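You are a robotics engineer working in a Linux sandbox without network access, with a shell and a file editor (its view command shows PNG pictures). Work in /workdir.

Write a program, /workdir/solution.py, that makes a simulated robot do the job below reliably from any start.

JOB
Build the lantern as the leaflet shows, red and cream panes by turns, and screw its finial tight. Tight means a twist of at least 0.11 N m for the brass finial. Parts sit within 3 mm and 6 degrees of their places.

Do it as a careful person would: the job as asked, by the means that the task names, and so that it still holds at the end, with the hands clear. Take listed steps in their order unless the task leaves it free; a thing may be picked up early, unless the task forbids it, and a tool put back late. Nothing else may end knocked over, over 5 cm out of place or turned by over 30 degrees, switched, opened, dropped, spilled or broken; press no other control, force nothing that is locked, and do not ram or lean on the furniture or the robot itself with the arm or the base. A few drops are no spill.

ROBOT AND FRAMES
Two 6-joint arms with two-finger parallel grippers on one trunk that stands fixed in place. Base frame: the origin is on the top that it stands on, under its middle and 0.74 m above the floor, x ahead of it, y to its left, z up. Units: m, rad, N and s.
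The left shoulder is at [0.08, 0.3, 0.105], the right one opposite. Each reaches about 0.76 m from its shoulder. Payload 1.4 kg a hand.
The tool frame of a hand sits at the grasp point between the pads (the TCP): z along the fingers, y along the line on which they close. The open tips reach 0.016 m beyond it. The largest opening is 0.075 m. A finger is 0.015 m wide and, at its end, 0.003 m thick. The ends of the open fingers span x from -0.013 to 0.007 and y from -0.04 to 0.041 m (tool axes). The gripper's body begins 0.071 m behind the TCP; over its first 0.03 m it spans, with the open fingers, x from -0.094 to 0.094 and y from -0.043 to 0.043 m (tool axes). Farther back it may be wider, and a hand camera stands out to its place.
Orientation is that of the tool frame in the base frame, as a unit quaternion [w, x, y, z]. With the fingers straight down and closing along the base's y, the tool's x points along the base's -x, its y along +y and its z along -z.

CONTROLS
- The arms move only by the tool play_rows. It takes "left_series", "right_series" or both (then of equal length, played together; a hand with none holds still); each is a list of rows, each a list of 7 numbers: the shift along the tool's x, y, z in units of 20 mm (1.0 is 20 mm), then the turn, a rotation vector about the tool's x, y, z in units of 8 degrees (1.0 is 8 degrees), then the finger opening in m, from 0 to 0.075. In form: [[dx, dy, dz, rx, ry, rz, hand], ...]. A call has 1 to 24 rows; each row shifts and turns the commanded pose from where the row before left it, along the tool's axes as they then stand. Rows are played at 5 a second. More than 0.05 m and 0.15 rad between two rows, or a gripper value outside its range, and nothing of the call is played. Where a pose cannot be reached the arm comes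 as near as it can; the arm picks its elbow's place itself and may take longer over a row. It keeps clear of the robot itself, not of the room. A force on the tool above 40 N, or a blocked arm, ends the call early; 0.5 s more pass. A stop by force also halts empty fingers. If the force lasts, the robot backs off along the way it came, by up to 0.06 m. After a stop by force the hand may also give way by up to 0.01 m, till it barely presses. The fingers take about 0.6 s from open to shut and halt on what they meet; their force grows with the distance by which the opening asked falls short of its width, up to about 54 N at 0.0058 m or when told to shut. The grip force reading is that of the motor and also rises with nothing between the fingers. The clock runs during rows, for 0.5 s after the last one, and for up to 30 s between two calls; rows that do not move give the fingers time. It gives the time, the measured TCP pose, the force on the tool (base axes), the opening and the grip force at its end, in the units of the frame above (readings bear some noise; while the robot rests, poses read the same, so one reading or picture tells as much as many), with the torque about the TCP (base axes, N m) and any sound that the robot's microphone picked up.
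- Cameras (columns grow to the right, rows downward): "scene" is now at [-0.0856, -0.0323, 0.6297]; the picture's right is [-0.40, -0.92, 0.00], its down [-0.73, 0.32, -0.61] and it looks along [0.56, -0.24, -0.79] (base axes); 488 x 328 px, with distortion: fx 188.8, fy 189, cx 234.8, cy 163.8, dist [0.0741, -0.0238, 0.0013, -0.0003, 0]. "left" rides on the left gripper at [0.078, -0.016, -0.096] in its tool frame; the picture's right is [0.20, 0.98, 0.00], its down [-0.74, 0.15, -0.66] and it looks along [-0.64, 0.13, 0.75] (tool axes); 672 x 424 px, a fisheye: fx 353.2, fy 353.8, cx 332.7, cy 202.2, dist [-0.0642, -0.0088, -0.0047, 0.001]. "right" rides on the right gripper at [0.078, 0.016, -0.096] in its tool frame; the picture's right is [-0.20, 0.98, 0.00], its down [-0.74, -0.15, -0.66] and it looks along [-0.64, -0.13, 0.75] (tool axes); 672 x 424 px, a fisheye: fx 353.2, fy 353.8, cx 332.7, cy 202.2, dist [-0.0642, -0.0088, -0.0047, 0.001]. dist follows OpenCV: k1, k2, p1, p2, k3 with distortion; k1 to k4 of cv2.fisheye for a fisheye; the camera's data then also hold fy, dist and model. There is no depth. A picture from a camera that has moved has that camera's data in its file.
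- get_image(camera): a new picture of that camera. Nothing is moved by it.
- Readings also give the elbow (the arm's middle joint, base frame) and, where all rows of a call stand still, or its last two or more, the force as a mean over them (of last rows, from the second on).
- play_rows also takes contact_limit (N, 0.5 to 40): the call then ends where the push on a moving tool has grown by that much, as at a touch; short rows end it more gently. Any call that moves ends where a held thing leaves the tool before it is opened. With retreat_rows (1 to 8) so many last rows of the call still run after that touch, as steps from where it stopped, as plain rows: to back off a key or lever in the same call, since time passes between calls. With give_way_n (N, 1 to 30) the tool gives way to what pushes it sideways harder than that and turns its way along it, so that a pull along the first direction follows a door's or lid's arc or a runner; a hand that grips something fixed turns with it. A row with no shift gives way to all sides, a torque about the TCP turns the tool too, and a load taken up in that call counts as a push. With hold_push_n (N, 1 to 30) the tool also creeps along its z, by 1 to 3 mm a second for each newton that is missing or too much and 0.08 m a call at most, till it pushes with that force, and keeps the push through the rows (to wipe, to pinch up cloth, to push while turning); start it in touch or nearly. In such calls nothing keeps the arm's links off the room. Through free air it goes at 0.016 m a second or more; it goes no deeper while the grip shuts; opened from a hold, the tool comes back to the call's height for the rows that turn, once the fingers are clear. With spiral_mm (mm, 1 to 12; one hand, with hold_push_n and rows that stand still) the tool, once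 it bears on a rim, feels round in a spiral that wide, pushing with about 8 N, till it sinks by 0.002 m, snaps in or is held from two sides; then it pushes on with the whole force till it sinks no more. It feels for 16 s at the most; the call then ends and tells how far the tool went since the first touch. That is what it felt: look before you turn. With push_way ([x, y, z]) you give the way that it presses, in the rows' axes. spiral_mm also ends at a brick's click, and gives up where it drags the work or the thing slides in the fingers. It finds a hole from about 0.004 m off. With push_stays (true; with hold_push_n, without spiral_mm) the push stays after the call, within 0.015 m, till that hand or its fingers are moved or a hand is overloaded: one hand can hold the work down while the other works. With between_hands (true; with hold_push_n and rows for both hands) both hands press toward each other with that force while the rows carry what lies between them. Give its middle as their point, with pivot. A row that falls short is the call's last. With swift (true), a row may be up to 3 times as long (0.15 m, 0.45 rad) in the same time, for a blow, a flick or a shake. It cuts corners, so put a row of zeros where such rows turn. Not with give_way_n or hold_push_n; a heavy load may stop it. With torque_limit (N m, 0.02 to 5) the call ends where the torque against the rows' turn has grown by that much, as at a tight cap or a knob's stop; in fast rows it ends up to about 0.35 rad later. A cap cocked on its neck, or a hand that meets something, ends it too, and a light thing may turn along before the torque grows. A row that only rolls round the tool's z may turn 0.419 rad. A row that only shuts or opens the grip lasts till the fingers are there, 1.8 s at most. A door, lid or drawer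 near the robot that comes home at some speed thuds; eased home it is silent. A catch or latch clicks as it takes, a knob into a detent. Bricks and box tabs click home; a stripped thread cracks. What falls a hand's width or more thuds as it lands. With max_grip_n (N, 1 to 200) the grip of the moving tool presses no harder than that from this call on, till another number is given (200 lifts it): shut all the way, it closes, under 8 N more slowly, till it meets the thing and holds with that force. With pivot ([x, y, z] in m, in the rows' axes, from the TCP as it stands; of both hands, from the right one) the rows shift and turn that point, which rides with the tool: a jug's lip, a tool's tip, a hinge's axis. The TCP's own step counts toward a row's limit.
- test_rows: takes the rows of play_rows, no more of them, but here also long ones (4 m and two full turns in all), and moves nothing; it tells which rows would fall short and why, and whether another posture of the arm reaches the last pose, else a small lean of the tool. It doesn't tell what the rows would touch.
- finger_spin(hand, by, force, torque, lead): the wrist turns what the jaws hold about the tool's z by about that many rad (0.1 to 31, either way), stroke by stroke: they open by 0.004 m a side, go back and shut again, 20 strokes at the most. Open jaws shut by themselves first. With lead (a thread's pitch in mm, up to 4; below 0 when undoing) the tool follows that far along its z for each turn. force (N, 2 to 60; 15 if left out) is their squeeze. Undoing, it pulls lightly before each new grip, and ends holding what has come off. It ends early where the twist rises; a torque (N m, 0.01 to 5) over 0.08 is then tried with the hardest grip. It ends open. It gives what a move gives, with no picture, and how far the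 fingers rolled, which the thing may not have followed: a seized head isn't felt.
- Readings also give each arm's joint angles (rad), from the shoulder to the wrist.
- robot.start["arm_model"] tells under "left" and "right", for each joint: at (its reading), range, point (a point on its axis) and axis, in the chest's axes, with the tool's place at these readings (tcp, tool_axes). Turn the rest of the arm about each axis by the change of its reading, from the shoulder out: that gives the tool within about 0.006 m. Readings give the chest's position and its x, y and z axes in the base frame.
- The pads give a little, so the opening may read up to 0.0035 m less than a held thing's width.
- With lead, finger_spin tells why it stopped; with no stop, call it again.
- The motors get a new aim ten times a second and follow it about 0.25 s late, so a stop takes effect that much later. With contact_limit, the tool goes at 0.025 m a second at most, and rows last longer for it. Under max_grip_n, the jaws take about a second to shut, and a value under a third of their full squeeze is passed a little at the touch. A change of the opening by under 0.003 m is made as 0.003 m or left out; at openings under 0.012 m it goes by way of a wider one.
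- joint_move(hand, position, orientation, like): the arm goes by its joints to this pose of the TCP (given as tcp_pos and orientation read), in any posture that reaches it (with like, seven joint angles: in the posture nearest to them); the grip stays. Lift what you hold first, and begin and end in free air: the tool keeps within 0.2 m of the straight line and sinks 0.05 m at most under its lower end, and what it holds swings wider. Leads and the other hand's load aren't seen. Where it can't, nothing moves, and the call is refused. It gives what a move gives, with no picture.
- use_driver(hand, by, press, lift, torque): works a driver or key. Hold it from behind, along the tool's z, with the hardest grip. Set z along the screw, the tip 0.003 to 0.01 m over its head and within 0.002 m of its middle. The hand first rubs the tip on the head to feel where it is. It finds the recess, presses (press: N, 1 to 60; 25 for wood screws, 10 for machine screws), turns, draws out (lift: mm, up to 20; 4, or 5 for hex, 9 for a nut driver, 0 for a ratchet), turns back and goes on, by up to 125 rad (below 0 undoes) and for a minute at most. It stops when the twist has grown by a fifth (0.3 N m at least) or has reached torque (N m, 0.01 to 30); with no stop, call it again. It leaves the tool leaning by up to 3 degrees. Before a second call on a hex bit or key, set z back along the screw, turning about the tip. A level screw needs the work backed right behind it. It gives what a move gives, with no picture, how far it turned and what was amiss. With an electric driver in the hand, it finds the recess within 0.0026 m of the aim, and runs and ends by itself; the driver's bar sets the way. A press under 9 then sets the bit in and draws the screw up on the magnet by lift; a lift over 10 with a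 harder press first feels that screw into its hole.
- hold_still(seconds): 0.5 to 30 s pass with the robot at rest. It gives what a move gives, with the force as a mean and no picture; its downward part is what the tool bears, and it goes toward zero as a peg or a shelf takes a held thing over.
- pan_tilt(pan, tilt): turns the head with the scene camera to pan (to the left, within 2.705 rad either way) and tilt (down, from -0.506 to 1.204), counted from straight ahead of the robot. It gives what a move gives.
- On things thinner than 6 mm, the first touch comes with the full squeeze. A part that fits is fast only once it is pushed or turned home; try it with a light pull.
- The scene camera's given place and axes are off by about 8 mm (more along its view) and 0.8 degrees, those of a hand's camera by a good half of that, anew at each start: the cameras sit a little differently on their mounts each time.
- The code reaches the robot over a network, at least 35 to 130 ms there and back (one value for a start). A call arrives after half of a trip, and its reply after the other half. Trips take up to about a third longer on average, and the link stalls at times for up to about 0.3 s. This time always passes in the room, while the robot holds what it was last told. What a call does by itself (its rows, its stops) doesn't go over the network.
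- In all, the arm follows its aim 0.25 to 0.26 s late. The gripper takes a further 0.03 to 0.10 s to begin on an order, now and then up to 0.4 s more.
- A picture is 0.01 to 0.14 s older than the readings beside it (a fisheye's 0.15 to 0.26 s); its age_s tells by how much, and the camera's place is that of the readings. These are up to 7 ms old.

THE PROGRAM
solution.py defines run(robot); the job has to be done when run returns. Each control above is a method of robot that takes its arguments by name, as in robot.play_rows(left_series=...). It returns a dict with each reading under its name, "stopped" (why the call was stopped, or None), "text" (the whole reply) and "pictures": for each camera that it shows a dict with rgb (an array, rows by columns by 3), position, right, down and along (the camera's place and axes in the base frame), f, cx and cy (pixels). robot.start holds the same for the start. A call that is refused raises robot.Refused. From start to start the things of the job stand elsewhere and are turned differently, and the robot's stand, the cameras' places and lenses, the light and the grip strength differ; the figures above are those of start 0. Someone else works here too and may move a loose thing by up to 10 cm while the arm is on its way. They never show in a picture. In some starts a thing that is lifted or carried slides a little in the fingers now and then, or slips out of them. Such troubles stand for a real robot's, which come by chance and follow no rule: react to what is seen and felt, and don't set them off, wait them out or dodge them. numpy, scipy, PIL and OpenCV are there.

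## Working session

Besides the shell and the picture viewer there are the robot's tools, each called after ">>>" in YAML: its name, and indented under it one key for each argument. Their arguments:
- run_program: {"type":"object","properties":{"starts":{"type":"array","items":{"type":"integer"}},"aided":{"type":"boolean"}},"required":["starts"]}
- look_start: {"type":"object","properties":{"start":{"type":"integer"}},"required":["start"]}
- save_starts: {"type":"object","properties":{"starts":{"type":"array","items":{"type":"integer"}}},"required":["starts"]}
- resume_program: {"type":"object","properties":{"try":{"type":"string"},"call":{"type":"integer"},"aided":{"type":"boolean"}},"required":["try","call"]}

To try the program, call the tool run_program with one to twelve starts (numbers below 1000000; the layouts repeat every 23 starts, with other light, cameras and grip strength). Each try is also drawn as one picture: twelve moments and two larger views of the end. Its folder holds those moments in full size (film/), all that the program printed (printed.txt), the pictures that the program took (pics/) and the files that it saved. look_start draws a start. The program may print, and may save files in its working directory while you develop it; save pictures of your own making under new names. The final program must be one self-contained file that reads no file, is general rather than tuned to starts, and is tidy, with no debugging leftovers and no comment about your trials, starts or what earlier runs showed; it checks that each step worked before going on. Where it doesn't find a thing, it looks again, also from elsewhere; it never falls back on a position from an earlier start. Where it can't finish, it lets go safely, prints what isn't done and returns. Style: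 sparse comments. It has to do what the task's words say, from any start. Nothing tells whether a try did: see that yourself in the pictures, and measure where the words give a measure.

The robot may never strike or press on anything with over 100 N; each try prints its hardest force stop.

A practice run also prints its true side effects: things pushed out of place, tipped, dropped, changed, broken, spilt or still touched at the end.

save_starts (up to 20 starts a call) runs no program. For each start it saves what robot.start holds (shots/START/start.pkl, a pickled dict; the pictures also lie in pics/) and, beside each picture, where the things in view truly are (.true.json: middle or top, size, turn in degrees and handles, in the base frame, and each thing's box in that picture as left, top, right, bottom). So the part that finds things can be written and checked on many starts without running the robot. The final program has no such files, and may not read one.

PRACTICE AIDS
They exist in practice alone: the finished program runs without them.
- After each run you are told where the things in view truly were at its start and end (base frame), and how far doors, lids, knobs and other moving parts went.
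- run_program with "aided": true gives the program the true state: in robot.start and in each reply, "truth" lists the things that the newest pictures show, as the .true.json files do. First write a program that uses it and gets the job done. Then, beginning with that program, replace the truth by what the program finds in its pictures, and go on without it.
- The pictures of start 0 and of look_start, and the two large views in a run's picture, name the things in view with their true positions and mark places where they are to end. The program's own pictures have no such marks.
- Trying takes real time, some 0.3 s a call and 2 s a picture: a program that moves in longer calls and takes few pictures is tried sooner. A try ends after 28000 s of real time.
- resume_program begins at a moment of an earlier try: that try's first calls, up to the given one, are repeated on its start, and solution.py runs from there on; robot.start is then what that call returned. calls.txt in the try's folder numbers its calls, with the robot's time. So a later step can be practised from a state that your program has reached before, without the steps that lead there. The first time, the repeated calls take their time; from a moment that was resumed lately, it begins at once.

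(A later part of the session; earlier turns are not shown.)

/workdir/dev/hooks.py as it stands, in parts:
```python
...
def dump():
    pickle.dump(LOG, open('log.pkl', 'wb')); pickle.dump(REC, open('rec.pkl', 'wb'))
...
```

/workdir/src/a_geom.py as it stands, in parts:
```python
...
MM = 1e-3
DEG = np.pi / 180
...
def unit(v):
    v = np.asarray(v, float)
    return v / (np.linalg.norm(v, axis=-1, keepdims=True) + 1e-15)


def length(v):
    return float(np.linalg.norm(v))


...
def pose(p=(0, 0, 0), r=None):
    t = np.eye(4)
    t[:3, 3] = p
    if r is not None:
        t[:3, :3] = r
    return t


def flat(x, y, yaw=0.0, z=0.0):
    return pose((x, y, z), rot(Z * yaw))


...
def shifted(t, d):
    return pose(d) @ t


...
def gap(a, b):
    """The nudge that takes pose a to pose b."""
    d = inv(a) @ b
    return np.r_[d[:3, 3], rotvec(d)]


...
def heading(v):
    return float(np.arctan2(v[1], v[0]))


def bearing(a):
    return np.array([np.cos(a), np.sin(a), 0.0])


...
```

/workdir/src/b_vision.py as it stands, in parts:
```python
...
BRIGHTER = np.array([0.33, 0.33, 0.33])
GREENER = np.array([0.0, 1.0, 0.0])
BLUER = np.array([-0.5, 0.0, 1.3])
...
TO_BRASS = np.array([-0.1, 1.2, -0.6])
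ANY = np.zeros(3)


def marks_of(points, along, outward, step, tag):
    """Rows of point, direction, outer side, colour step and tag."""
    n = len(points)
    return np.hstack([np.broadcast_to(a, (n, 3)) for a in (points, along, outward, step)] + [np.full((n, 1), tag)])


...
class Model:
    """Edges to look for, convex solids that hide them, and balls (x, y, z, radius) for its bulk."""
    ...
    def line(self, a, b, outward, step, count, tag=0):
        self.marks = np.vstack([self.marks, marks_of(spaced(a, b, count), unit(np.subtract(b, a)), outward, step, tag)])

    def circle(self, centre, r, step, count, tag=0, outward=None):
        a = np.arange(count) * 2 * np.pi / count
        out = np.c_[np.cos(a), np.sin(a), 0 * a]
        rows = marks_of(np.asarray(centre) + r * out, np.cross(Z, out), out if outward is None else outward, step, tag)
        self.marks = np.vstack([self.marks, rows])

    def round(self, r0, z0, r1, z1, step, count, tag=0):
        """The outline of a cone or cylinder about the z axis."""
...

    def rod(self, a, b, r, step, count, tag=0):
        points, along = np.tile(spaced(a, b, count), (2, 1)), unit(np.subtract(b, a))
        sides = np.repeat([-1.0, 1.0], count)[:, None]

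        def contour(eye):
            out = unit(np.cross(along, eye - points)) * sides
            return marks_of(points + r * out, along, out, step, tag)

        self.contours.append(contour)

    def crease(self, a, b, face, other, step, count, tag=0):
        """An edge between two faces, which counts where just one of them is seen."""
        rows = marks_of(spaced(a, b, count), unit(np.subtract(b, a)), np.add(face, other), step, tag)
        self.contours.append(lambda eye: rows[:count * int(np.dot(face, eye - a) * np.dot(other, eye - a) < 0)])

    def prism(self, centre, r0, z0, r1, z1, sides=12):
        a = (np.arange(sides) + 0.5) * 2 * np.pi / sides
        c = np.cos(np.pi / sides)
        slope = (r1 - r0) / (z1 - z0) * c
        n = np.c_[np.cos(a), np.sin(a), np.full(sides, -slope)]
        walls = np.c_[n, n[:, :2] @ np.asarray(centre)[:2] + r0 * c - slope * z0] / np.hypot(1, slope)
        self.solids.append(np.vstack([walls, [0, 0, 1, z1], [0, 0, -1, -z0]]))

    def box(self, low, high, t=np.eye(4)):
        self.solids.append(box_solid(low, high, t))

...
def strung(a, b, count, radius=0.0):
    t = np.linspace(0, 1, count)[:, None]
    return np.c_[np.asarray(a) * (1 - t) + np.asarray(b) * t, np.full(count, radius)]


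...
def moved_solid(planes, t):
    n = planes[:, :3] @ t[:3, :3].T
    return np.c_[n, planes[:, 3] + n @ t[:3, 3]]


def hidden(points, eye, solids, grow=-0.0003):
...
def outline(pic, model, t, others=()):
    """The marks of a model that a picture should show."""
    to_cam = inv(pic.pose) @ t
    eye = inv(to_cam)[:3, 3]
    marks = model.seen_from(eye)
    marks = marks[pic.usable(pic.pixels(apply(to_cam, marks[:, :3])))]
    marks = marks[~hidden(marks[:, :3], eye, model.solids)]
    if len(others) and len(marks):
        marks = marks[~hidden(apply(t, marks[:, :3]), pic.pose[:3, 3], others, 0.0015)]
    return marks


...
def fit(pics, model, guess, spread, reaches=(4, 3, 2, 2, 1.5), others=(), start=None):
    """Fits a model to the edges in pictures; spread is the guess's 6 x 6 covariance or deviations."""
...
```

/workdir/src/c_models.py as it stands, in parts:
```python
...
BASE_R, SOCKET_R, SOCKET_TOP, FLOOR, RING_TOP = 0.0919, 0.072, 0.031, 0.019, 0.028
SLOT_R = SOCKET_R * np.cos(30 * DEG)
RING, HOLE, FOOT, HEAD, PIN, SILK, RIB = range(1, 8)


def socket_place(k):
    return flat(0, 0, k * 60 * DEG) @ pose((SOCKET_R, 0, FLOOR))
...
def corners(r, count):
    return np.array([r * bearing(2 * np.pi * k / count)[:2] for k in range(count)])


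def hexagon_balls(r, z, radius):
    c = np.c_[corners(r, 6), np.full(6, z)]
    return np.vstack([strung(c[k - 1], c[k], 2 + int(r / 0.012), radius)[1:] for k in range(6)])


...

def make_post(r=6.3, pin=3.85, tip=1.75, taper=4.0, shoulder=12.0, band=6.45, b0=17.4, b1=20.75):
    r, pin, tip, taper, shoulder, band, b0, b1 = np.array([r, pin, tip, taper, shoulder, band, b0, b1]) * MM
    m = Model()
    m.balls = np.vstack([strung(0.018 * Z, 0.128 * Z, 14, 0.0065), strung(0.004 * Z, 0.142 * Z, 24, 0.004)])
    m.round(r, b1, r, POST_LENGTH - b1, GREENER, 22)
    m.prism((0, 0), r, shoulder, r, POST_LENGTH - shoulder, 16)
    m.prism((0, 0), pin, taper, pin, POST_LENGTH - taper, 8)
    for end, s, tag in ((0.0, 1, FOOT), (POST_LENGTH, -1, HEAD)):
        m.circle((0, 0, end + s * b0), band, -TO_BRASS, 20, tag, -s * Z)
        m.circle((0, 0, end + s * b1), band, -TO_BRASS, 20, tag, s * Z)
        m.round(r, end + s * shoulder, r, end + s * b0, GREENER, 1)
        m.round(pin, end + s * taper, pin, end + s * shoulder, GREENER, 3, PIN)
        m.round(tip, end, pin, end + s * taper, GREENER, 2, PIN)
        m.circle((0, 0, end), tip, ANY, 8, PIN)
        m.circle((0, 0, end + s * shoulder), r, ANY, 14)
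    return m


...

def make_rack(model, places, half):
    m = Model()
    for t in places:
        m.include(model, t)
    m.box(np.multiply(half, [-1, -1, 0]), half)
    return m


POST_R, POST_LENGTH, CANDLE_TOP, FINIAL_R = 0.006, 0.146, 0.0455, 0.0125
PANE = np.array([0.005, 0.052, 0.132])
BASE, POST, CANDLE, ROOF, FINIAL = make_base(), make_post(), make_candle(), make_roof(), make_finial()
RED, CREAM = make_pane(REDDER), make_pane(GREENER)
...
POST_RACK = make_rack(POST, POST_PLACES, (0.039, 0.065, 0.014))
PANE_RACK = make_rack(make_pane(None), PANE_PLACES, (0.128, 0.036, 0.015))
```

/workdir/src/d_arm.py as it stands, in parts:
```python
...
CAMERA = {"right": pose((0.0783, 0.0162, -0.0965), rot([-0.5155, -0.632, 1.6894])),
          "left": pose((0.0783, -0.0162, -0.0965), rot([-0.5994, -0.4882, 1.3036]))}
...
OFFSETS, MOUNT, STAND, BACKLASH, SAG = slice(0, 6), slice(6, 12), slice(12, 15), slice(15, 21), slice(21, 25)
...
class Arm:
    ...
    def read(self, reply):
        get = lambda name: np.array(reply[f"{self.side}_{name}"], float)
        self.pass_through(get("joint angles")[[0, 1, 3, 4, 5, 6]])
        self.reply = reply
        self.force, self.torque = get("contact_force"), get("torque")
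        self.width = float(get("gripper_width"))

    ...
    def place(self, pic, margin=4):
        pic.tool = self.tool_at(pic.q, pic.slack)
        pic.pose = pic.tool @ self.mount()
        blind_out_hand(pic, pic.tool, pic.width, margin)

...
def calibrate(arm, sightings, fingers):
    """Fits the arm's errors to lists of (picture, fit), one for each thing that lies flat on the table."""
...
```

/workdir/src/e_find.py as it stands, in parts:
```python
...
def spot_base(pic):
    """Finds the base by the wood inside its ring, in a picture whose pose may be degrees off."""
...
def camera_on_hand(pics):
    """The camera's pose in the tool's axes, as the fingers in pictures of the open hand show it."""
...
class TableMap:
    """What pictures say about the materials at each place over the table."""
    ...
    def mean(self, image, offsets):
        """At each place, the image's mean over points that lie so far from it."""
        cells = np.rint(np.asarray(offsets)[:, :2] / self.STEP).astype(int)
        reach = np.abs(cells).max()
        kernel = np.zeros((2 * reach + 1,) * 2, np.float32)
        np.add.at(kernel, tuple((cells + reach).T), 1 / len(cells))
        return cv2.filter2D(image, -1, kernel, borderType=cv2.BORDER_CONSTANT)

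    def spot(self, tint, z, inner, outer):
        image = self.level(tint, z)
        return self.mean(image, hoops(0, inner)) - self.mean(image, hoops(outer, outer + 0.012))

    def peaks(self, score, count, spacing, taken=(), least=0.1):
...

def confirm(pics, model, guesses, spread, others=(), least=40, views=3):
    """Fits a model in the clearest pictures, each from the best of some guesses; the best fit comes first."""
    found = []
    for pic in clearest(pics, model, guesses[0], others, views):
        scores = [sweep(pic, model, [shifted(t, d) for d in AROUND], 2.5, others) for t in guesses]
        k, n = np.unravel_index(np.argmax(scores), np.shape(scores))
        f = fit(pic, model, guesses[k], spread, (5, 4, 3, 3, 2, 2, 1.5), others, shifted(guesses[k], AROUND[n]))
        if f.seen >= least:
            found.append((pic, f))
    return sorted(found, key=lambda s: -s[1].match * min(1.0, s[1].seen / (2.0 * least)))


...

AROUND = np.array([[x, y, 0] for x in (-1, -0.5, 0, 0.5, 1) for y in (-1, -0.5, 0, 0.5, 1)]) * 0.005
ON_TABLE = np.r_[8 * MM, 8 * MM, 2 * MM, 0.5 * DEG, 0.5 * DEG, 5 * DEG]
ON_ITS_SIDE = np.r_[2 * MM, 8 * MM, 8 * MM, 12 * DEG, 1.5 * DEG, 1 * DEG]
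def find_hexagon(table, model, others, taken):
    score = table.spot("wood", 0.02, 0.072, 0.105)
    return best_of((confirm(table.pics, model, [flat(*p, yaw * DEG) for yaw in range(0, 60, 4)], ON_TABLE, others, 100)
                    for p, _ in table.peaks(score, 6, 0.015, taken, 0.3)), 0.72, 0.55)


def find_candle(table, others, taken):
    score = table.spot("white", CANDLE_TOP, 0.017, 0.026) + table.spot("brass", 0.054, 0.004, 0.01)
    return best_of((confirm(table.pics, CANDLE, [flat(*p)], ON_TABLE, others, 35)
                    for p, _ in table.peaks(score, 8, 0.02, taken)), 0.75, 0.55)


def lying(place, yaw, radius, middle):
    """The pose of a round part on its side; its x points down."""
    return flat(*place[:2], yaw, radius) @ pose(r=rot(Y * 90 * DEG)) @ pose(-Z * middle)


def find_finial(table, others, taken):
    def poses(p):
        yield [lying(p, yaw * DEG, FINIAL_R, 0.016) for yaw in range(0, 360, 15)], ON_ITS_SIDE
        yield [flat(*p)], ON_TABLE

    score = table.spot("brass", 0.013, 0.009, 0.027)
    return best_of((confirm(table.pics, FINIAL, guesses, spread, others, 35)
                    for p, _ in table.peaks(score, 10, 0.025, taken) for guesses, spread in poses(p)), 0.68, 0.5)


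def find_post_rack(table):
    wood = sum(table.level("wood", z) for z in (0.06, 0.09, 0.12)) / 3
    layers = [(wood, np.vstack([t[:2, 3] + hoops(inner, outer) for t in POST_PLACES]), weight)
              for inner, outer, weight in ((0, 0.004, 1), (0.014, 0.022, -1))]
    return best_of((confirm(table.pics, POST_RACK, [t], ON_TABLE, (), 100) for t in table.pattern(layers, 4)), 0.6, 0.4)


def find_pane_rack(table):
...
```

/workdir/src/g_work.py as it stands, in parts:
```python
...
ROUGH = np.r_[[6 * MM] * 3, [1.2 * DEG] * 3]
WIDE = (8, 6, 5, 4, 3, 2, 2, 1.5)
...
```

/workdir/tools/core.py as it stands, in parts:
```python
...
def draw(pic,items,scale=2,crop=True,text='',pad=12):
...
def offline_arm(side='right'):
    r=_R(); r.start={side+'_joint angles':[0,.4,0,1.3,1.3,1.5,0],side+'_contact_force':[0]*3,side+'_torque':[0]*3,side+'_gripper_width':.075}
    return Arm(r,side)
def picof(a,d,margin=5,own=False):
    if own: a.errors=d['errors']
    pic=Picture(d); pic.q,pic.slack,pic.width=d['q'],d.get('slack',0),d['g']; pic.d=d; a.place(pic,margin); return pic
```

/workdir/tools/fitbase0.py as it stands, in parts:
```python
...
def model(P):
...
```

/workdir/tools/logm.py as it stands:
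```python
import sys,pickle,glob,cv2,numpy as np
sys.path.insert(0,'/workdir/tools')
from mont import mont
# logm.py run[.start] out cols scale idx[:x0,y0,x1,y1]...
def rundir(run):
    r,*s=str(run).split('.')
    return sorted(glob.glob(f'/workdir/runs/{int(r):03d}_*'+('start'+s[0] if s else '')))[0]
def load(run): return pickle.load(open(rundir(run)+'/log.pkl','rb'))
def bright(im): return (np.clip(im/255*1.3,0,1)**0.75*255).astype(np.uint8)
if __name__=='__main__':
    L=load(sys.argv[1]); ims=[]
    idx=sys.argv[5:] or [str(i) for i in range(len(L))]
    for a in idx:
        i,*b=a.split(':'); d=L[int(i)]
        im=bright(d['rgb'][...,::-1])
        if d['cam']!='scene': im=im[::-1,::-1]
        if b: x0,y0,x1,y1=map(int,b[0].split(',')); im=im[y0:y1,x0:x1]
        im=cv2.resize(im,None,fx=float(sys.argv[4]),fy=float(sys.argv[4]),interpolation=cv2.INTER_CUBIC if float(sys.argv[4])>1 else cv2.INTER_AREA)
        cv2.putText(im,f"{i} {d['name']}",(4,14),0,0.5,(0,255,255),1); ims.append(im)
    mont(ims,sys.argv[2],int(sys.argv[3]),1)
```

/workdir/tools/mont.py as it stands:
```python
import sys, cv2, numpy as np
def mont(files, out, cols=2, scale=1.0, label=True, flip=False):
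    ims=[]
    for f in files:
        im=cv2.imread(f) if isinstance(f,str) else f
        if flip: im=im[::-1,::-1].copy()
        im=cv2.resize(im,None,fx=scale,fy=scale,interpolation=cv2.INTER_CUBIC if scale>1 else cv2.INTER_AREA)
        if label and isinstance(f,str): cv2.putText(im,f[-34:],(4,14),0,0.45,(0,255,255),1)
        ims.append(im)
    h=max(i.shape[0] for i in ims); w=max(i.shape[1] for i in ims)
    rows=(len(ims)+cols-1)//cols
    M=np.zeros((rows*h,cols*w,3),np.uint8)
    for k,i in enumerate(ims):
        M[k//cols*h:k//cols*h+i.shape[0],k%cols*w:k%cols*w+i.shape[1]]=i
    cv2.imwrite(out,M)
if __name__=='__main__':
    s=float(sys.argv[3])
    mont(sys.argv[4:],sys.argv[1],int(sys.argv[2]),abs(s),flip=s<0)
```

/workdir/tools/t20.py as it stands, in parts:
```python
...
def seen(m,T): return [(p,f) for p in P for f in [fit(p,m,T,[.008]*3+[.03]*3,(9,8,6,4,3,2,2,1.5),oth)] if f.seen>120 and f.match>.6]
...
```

>>> run_program:
  starts: [16]
  aided: true

```text
start 16: the program crashed; ended at 45 s after 32 calls; force stops 0; side effects: none; picture: runs/013_start16/film.png
truly, at the start (base frame, m): lantern base middle [0.395, -0.203, 0.016], turned -14.0 degrees; electric candle middle [0.263, -0.476, 0.033], turned 34.0 degrees; lantern post middle [0.207, 0.069, 0.075], turned -90.0 degrees; red silk pane middle [0.227, -0.382, 0.069], turned -90.0 degrees; lantern post middle [0.207, 0.023, 0.075], turned -90.0 degrees; cream silk pane middle [0.362, -0.382, 0.069], turned -90.0 degrees; lantern post middle [0.207, -0.023, 0.075], turned -90.0 degrees; red silk pane middle [0.272, -0.382, 0.069], turned -90.0 degrees; lantern post middle [0.253, 0.069, 0.075], turned -90.0 degrees; cream silk pane middle [0.408, -0.382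, 0.069], turned -90.0 degrees; lantern post middle [0.253, 0.023, 0.075], turned -90.0 degrees; red silk pane middle [0.317, -0.382, 0.069], turned -90.0 degrees; lantern post middle [0.253, -0.023, 0.075], turned -90.0 degrees; cream silk pane middle [0.452, -0.382, 0.069], turned -90.0 degrees; lantern roof middle [0.392, 0.031, 0.034], turned -88.0 degrees; brass finial middle [0.41, -0.501, 0.012], turned -60.0 degrees
truly, at the end (base frame, m): lantern base middle [0.395, -0.203, 0.016], turned -14.0 degrees; lantern post middle [0.207, 0.069, 0.075], turned -90.0 degrees; red silk pane middle [0.227, -0.382, 0.069], turned -90.0 degrees; lantern post middle [0.207, 0.023, 0.075], turned -90.0 degrees; cream silk pane middle [0.362, -0.382, 0.069], turned -90.0 degrees; lantern post middle [0.207, -0.023, 0.075], turned -90.0 degrees; red silk pane middle [0.272, -0.382, 0.069], turned -90.0 degrees; lantern post middle [0.253, 0.069, 0.075], turned -90.0 degrees; cream silk pane middle [0.408, -0.382, 0.069], turned -90.0 degrees; lantern post middle [0.253, 0.023, 0.075], turned -90.0 degrees; red silk pane middle [0.317, -0.382, 0.069], turned -90.0 degrees; lantern post middle [0.253, -0.023, 0.075], turned -90.0 degrees; cream silk pane middle [0.452, -0.382, 0.069], turned -90.0 degrees; lantern roof middle [0.392, 0.031, 0.034], turned -88.0 degrees; brass finial middle [0.41, -0.501, 0.012], turned -60.0 degrees; model leg middle [0.223, 0.348, 0.033], turned -90.0 degrees
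Traceback (most recent call last):
  File "solution.py", line 1398, in run
    try: probe(robot)
         ~~~~~^^^^^^^
  File "solution.py", line 1435, in probe
    w=Workplace(robot); a=w.arm; NAME[0]='survey'; w.rise(); w.survey()
                                                             ~~~~~~~~^^
  File "solution.py", line 1304, in survey
    pics += self.pictures_of(apply(self.base.pose, 0.025 * Z), 5, (0.19,), [self.base])
            ~~~~~~~~~~~~~~~~^^^^^^^^^^^^^^^^^^^^^^^^^^^^^^^^^^^^^^^^^^^^^^^^^^^^^^^^^^^
  File "solution.py", line 1258, in pictures_of
    for t in self.viewpoints(point, count, distances, without):
             ~~~~~~~~~~~~~~~^^^^^^^^^^^^^^^^^^^^^^^^^^^^^^^^^^
  File "solution.py", line 1243, in viewpoints
    room, others, options, chosen = self.room(), self.solids(*without), [], []
                                    ~~~~~~~~~^^
  File "solution.py", line 1230, in room
    return Room(self.arm, self.solids(*without), load, opening)
                          ~~~~~~~~~~~^^^^^^^^^^
  File "solution.py", line 1220, in solids
    return self.fixed + [s for p in self.parts if p not in without and p is not self.held for s in p.solids()]
                                                                                                   ~~~~~~~~^^
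  File "solution.py", line 1191, in solids
    return [moved_solid(s, self.pose) for s in self.model.solids]
            ~~~~~~~~~~~^^^^^^^^^^^^^^
  File "solution.py", line 371, in moved_solid
    n = planes[:, :3] @ t[:3, :3].T
                        ~^^^^^^^^
TypeError: 'NoneType' object is not subscriptable
```

```bash
cd /workdir/tools; cat > off.py <<'EOF'
from core import *
import os
def surveyed(run):
    fn='/workdir/view/sv_%s.pkl'%run
    L=[d for d in load(run) if d['name']=='survey' and d['cam']=='right'][:14 if run.startswith('10') else 12 if run=='11' else 13]; a=offline_arm()
    if int(run.split('.')[0])<12:
        for d in L: d['slack']=np.sign(d.get('slack',np.zeros(6)))
    if os.path.exists(fn):
        a.errors,B,PR,QR=pickle.load(open(fn,'rb')); P=[picof(a,d) for d in L]
    else:
        P=[picof(a,d,18) for d in L]
        fing=camera_on_hand(P[:6]); a.errors[MOUNT]=gap(CAMERA['right'],fing[0])
        for p in P: a.place(p,8)
        B,=calibrate(a,[[(p,f) for p in P for f in [spot_base(p)] if f]],fing)
        for p in P: a.place(p)
        B,=calibrate(a,[[(p,f) for p in P for f in [fit(p,BASE,B,ROUGH,WIDE)] if f.seen>120 and f.match>.6]],fing)
        for p in P: a.place(p)
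        tm=TableMap(P); PR=find_post_rack(tm); QR=find_pane_rack(tm); pickle.dump((a.errors,B,PR,QR),open(fn,'wb'))
    oth=[moved_solid(s,T) for m,T in ((POST_RACK,PR),(PANE_RACK,QR),(BASE,B)) if T is not None for s in m.solids]
    items={}
    for d in L:
        for t in d['truth'] or []: items[(t['name'],round(t['centre'][0]/.02),round(t['centre'][1]/.02))]=t
    def true(*n): return np.mean([t['centre'] for t in items.values() if t['name'] in n],0)
    off=(B[:3,3]-true('lantern base'))*[1,1,0]
    return a,P,B,oth,lambda *n:true(*n)+off
EOF
cat > t22.py <<'EOF'
from off import *
ims=[]
for run in sys.argv[1:]:
    a,P,B,oth,true=surveyed(run); tm=TableMap(P)
    print(run,find_candle(tm,oth,[]) is not None,find_hexagon(tm,ROOF,oth,[(B[:3,3],.14)]) is not None)
    score=tm.spot("brass",0.013,0.009,0.027)
    for p,cell in tm.peaks(score,6,.025,[(B[:3,3],.09)]):
        d=length(p-true('brass finial')[:2])
        fs=confirm(P,FINIAL,[lying(p,yaw*DEG,FINIAL_R,.016) for yaw in range(0,360,15)],ON_ITS_SIDE,oth,35)
        print('  ',p,round(float(score[cell]),2),'d',round(d,3),[(round(f.match,2),f.seen,round(heading(f.pose[:3,2])/DEG)) for _,f in fs])
        if d<.02: ims+=[draw(q,[f],5) for q,f in fs]
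mont(ims,'/workdir/view/a.png',6,1)
EOF
python3 t22.py 13 10.0 10.15 10.2
```

```text
13 True True
   [ 0.415 -0.506] 0.8 d 0.013 [(0.47, 89, -156), (0.33, 78, 47), (0.32, 87, -180)]
   [0.352 0.166] 0.6 d 0.67 [(0.41, 37, 108)]
   [0.316 0.178] 0.35 d 0.686 []
   [0.226 0.079] 0.33 d 0.612 []
   [0.223 0.028] 0.24 d 0.565 [(0.27, 55, 5)]
   [0.361 0.082] 0.23 d 0.585 [(0.23, 71, -154)]
10.0 True True
   [0.337 0.154] 0.84 d 0.622 [(0.3, 77, 60), (0.4, 43, -142), (0.19, 81, 98)]
   [ 0.34  -0.467] 0.6 d 0.012 [(0.37, 101, 11), (0.33, 103, 11), (0.33, 66, 166)]
   [0.28  0.166] 0.4 d 0.635 []
   [0.391 0.139] 0.36 d 0.61 [(0.28, 81, -132), (0.28, 86, -151), (0.27, 89, -96)]
   [0.196 0.073] 0.32 d 0.556 []
   [ 0.193 -0.02 ] 0.28 d 0.467 [(0.23, 39, -80), (0.16, 37, -120), (0.14, 35, -121)]
10.15 True True
   [0.319 0.13 ] 0.9 d 0.758 [(0.29, 90, -163), (0.23, 81, -175), (0.16, 80, 52)]
   [0.37  0.013] 0.89 d 0.638 [(0.31, 88, -52), (0.29, 85, -110), (0.23, 87, -118)]
   [0.304 0.007] 0.82 d 0.638 [(0.27, 86, -102), (0.26, 89, 95), (0.2, 89, -29)]
   [0.316 0.076] 0.71 d 0.704 [(0.38, 47, -77), (0.19, 88, -163), (0.14, 81, 41)]
   [ 0.379 -0.629] 0.61 d 0.016 [(0.41, 86, 176), (0.35, 89, -171), (0.22, 77, -177)]
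   [0.373 0.127] 0.51 d 0.751 [(0.3, 76, 50), (0.23, 79, 47), (0.23, 88, -152)]
10.2 True True
   [ 0.418 -0.485] 0.69 d 0.007 [(0.73, 96, 4), (0.4, 89, -175), (0.31, 83, 175)]
   [0.352 0.166] 0.53 d 0.655 [(0.24, 63, 76)]
   [0.316 0.181] 0.29 d 0.675 [(0.0, 39, -105)]
   [ 0.265 -0.011] 0.22 d 0.5 [(0.2, 35, -88)]
   [ 0.445 -0.482] 0.22 d 0.02 [(0.73, 96, 4), (0.66, 98, 5), (0.3, 77, -10)]
   [0.22  0.037] 0.22 d 0.561 []
```

View /workdir/view/a.png

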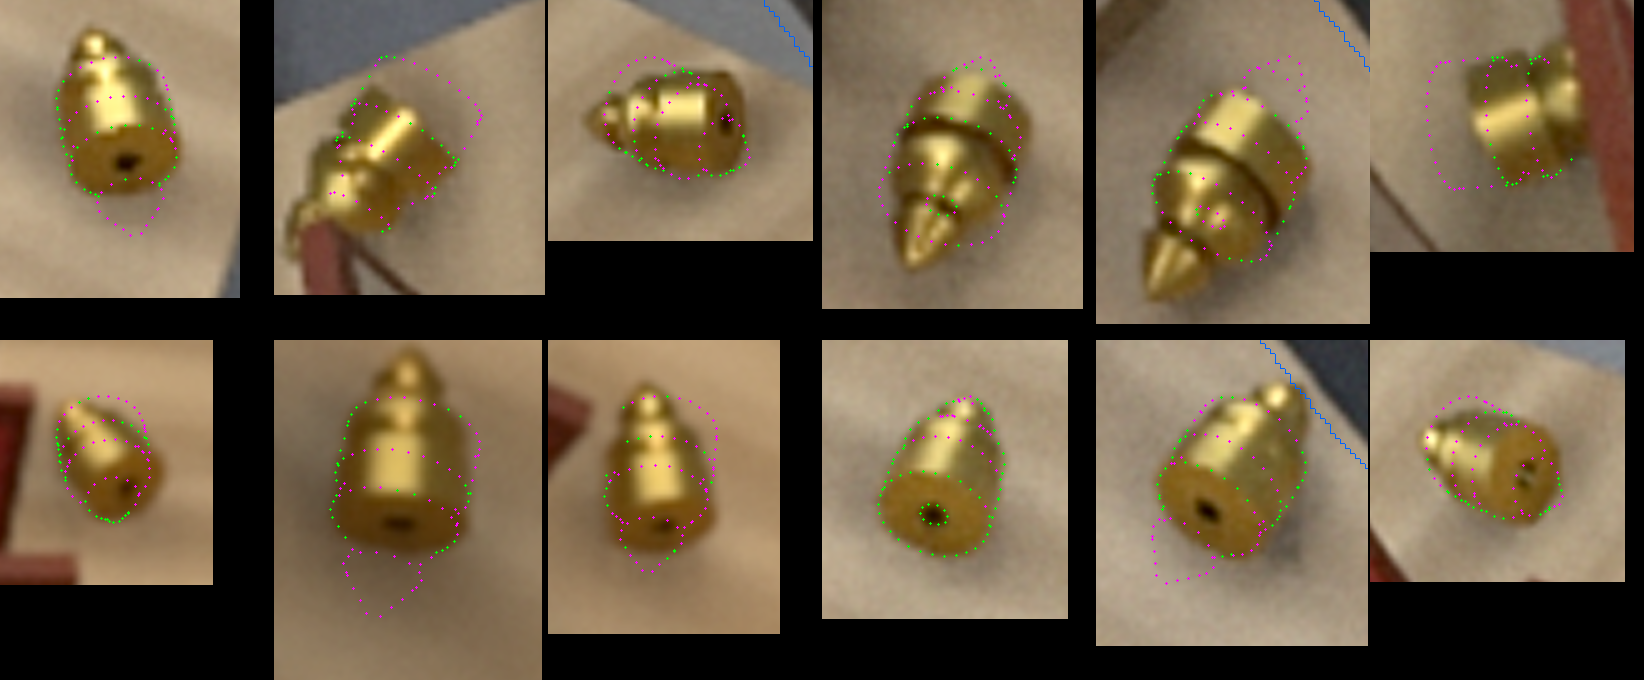

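```bash
cd /workdir; python3 - <<'EOF'
s=open('src/b_vision.py').read()
s=s.replace('''    def rod(self''','''    def rim(self, r, z, below, above, step, count, tag=0):
        """A round edge between faces with (r, z) normals, which counts where just one of them is seen."""
        a = np.arange(count) * 2 * np.pi / count
        out = np.c_[np.cos(a), np.sin(a), 0 * a]
        points, faces = out * r + z * Z, [out * n[0] + Z * n[1] for n in (below, above)]
        rows = marks_of(points, np.cross(Z, out), sum(faces), step, tag)
        self.contours.append(lambda eye: rows[np.prod([((eye - points) * n).sum(1) for n in faces], 0) < 0])

    def lathe(self, profile, step, spacing):
        """A solid turned about the z axis, from (r, z) points in mm that go up its side."""
        p = np.array([(0, profile[0][1])] + profile + [(0, profile[-1][1])]) * MM
        normals = unit(np.diff(p, axis=0)[:, ::-1] * [1, -1])
        for (r0, z0), (r1, z1), below, above in zip(p[1:], p[2:], normals, normals[1:]):
            if below[0] * above[1] - below[1] * above[0] > 0:
                self.rim(r0, z0, below, above, step, 4 + int(r0 / 0.0004), OUTER)
            if z1 > z0:
                self.round(r0, z0, r1, z1, step, 1 + int((z1 - z0) / spacing), OUTER)
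                self.prism((0, 0), r0, z0, r1, z1, 16 if max(r0, r1) > 0.005 else 8)

    def rod(self''')
s=s.replace('''ANY = np.zeros(3)
''','''ANY = np.zeros(3)
OUTER, RING, HOLE, FOOT, HEAD, PIN, SILK, RIB = range(1, 9)
''')
s=s.replace('''    if len(others) and len(marks):''','''    beside = marks[:, :3] + 0.0004 * unit(marks[:, 6:9])
    behind = beside + 0.004 * unit(beside - eye)
    if OUTER in marks[:, 12]:
        marks = marks[(marks[:, 12] != OUTER) | ~hidden(behind, 2 * beside - eye, model.solids, 0.0)]
    if len(others) and len(marks):''')
open('src/b_vision.py','w').write(s)
s=open('src/c_models.py').read()
s=s.replace("RING, HOLE, FOOT, HEAD, PIN, SILK, RIB = range(1, 8)\n","")
i=s.index('def make_post'); j=s.index('def make_rack')
s=s[:i]+'''def make_post():
    m = Model()
    half = [(1.75, 0), (3.85, 4), (3.85, 12), (6.3, 12)]
    m.lathe(half + [(r, 146 - z) for r, z in half[::-1]], GREENER, 0.005)
    for end, s, tag in ((0.0, 1, FOOT), (POST_LENGTH, -1, HEAD)):
        m.circle((0, 0, end + s * 0.0174), 0.00645, -TO_BRASS, 20, tag, -s * Z)
        m.circle((0, 0, end + s * 0.02075), 0.00645, -TO_BRASS, 20, tag, s * Z)
    m.balls = np.vstack([strung(0.018 * Z, 0.128 * Z, 14, 0.0065), strung(0.004 * Z, 0.142 * Z, 24, 0.004)])
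    return m


def make_pane(to_silk=None):
    m = Model()
    x, y, z, frame = PANE[0] / 2, PANE[1] / 2, PANE[2], 0.004
    m.box((-x, -y, 0), (x, y, z))
    for s, w in itertools.product((-1, 1), repeat=2):
        end = z * (w > 0)
        m.crease((s * x, w * y, 0), (s * x, w * y, z), s * X, w * Y, GREENER, 16)
        m.crease((s * x, -y, end), (s * x, y, end), s * X, w * Z, GREENER, 10)
        m.crease((-x, s * y, end), (x, s * y, end), s * Y, w * Z, GREENER, 3)
        if to_silk is not None:
            inner, end = y - frame, end - w * frame
            m.line((s * x, w * inner, frame), (s * x, w * inner, z - frame), -w * Y, to_silk, 16, SILK)
            m.line((s * x, -inner, end), (s * x, inner, end), -w * Z, to_silk, 10, SILK)
    m.balls = np.vstack([strung((0, w, x), (0, w, z - x), 13, x) for w in np.linspace(x - y, y - x, 6)])
    return m


def make_candle():
    m = Model()
    m.lathe([(19, 0), (19, CANDLE_TOP / MM)], ANY, 0.005)
    m.circle((0, 0, CANDLE_TOP), 0.019, -Z, 36, RING)
    m.round(0.0043, 0.0523, 0.001, 0.066, BLUER, 4, PIN)
    m.rim(0.0043, 0.0523, (1, -0.4), (1, 0.25), BLUER, 12, PIN)
    m.prism((0, 0), 0.0035, CANDLE_TOP, 0.002, 0.066, 6)
    m.balls = np.vstack([strung((*p, 0.002), (*p, CANDLE_TOP - 0.002), 4, 0.002) for p in corners(0.017, 12)]
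                        + [[0, 0, 0.06, 0.006]])
    return m


def make_roof():
    m = Model()
    under, eave = 0.013, 0.017
    ribs = [(0.024, 0.037), (0.0483, 0.0259), (0.085, 0.0187)]
    m.prism((0, 0), BASE_R, under, BASE_R, eave, 6)
    m.prism((0, 0), BASE_R - 0.001, eave, 0.0483, 0.025, 6)
    m.prism((0, 0), 0.0483, 0.025, 0.024, 0.036, 6)
    m.prism((0, 0), HUB_R, under, HUB_R, HUB_TOP, 16)
    m.prism((0, 0), 0.0017, HUB_TOP, 0.0017, STUD_TOP, 6)
    m.circle((0, 0, HUB_TOP), HUB_R, ANY, 28, RING)
    m.circle((0, 0, 0.0361), HUB_R, BRIGHTER, 20)
    m.round(HUB_R, 0.0361, HUB_R, HUB_TOP, BRIGHTER, 5)
    m.round(0.0021, HUB_TOP, 0.0021, STUD_TOP, -TO_BRASS, 4, PIN)
    for k in range(6):
        a, b, out = bearing(k * 60 * DEG), bearing((k + 1) * 60 * DEG), bearing((k * 60 + 30) * DEG)
        for (r0, z0), (r1, z1) in zip(ribs, ribs[1:]):
            m.rod(a * r0 + z0 * Z, a * r1 + z1 * Z, 0.00086, -TO_BRASS, 6, RIB)
        m.crease(a * BASE_R + eave * Z, b * BASE_R + eave * Z, out, Z + 0.2 * out, GREENER, 12)
        m.crease(a * BASE_R + under * Z, b * BASE_R + under * Z, out, -Z, GREENER, 12)
        m.prism(a * SOCKET_R, 0.009, 0, 0.009, under, 6)
    m.balls = np.vstack([hexagon_balls(BASE_R - 0.002, 0.015, 0.003), hexagon_balls(SOCKET_R + 0.002, 0.007, 0.007),
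                         hexagon_balls(0.05, 0.02, 0.007), hexagon_balls(0.025, 0.025, 0.012)])
    return m


def make_finial():
    m = Model()
    m.lathe([(12.7, 0), (12.7, 12), (9, 12), (11.6, 17.5), (11.9, 20.5), (6, 27.5), (7.2, 31.2), (0.5, 41.5)], BLUER, 0.003)
    m.circle((0, 0, 0), 0.0031, BRIGHTER, 10, HOLE)
    m.balls = np.array([(*p, 0.002, 0.002) for p in corners(0.0107, 10)] + [(0, 0, 0.02, 0.012), (0, 0, 0.035, 0.006)])
    return m


'''+s[j:]
s=s.replace("POST_R, POST_LENGTH, CANDLE_TOP, FINIAL_R = 0.006, 0.146, 0.0455, 0.0125\nPANE = np.array([0.005, 0.052, 0.132])\n","").replace("make_pane(None)","make_pane()")
s=s.replace("SLOT_R = SOCKET_R * np.cos(30 * DEG)\n","""SLOT_R = SOCKET_R * np.cos(30 * DEG)
POST_LENGTH, CANDLE_TOP, FINIAL_R = 0.146, 0.0455, 0.0125
HUB_R, HUB_TOP, STUD_TOP = 0.0148, 0.058, 0.068
PANE = np.array([0.005, 0.052, 0.132])
""")
open('src/c_models.py','w').write(s)
s=open('src/e_find.py').read()
s=s.replace("def confirm(pics, model, guesses, spread, others=(), least=40, views=3):","def confirm(pics, model, guesses, spread, others=(), least=40, views=3, reach=2):")
s=s.replace('''    found = []
    for pic in clearest''','''    found, steps = [], np.arange(-reach, reach + 1) * 0.0027
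    shifts = np.array([pose((x, y, 0)) for x in steps for y in steps])
    for pic in clearest''')
s=s.replace("[shifted(t, d) for d in AROUND]","shifts @ t").replace("fit(pic, model, guesses[k], spread, (5, 4, 3, 3, 2, 2, 1.5), others, shifted(guesses[k], AROUND[n]))","fit(pic, model, shifts[n] @ guesses[k], spread, (5, 4, 3, 3, 2, 2, 1.5), others)")
s=s.replace("AROUND = np.array([[x, y, 0] for x in (-1, -0.5, 0, 0.5, 1) for y in (-1, -0.5, 0, 0.5, 1)]) * 0.005\n","")
s=s.replace("guesses, spread, others, 35)","guesses, spread, others, 22, reach=5)").replace("lying(p, yaw * DEG, FINIAL_R, 0.016)","lying(p, yaw * DEG, FINIAL_R, 0.014)").replace("[flat(*p)], ON_TABLE, others, 35)","[flat(*p)], ON_TABLE, others, 35, reach=3)")
s=s.replace("table.peaks(score, 10, 0.025, taken) for guesses, spread in poses(p)), 0.68, 0.5)","table.peaks(score, 10, 0.025, taken) for guesses, spread in poses(p)), 0.8, 0.62)")
open('src/e_find.py','w').write(s)
EOF
cd tools; sed -i 's/FINIAL_R,.016/FINIAL_R,.014/; s/oth,35)/oth,22,reach=5)/' t22.py; time python3 t22.py 13 10.0 10.15 10.2
```

```text
13 True True
   [ 0.415 -0.506] 0.8 d 0.013 [(0.97, 75, 30), (0.92, 79, 29), (0.78, 59, 29)]
   [0.352 0.166] 0.61 d 0.67 [(0.48, 23, 113)]
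   [0.316 0.178] 0.35 d 0.686 []
   [0.226 0.076] 0.33 d 0.609 []
   [0.223 0.028] 0.24 d 0.565 []
   [0.361 0.082] 0.23 d 0.585 [(0.28, 54, -32)]
10.0 True True
   [0.337 0.154] 0.84 d 0.622 [(0.52, 65, -60), (0.36, 56, -35)]
   [ 0.34  -0.467] 0.61 d 0.012 [(0.95, 63, -175), (0.85, 65, -176), (0.74, 43, -174)]
   [0.28  0.166] 0.4 d 0.635 [(0.0, 22, 135)]
   [0.391 0.139] 0.36 d 0.61 [(0.38, 65, -70), (0.36, 76, -21), (0.33, 66, -154)]
   [0.196 0.073] 0.32 d 0.556 []
   [ 0.193 -0.02 ] 0.28 d 0.467 [(0.27, 26, -109)]
10.15 True True
   [0.319 0.13 ] 0.9 d 0.758 [(0.32, 66, -171), (0.31, 64, -170), (0.27, 66, -19)]
   [0.37  0.013] 0.89 d 0.638 [(0.46, 67, -104), (0.39, 66, -53), (0.34, 74, 121)]
   [0.304 0.007] 0.82 d 0.638 [(0.36, 64, -165), (0.35, 65, -102), (0.2, 74, 59)]
   [0.316 0.076] 0.71 d 0.704 [(0.46, 26, 146), (0.23, 65, -164), (0.41, 22, 84)]
   [ 0.379 -0.629] 0.62 d 0.016 [(0.99, 76, 17), (0.94, 66, 18), (0.94, 64, 17)]
   [0.373 0.127] 0.51 d 0.751 [(0.38, 52, 146), (0.28, 57, 49), (0.27, 62, -166)]
10.2 True True
   [ 0.418 -0.485] 0.69 d 0.007 [(0.93, 73, 4), (0.9, 70, 3), (0.53, 62, -179)]
   [0.352 0.166] 0.52 d 0.655 [(0.33, 33, 132)]
   [0.316 0.181] 0.29 d 0.675 [(0.18, 60, 33)]
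   [ 0.265 -0.011] 0.22 d 0.5 [(0.23, 31, -103)]
   [0.22  0.037] 0.22 d 0.561 []
   [ 0.445 -0.482] 0.22 d 0.02 [(0.93, 73, 4), (0.89, 72, 5), (0.43, 42, -138)]
real	0m31.923s
user	0m31.578s
sys	0m0.324s
```

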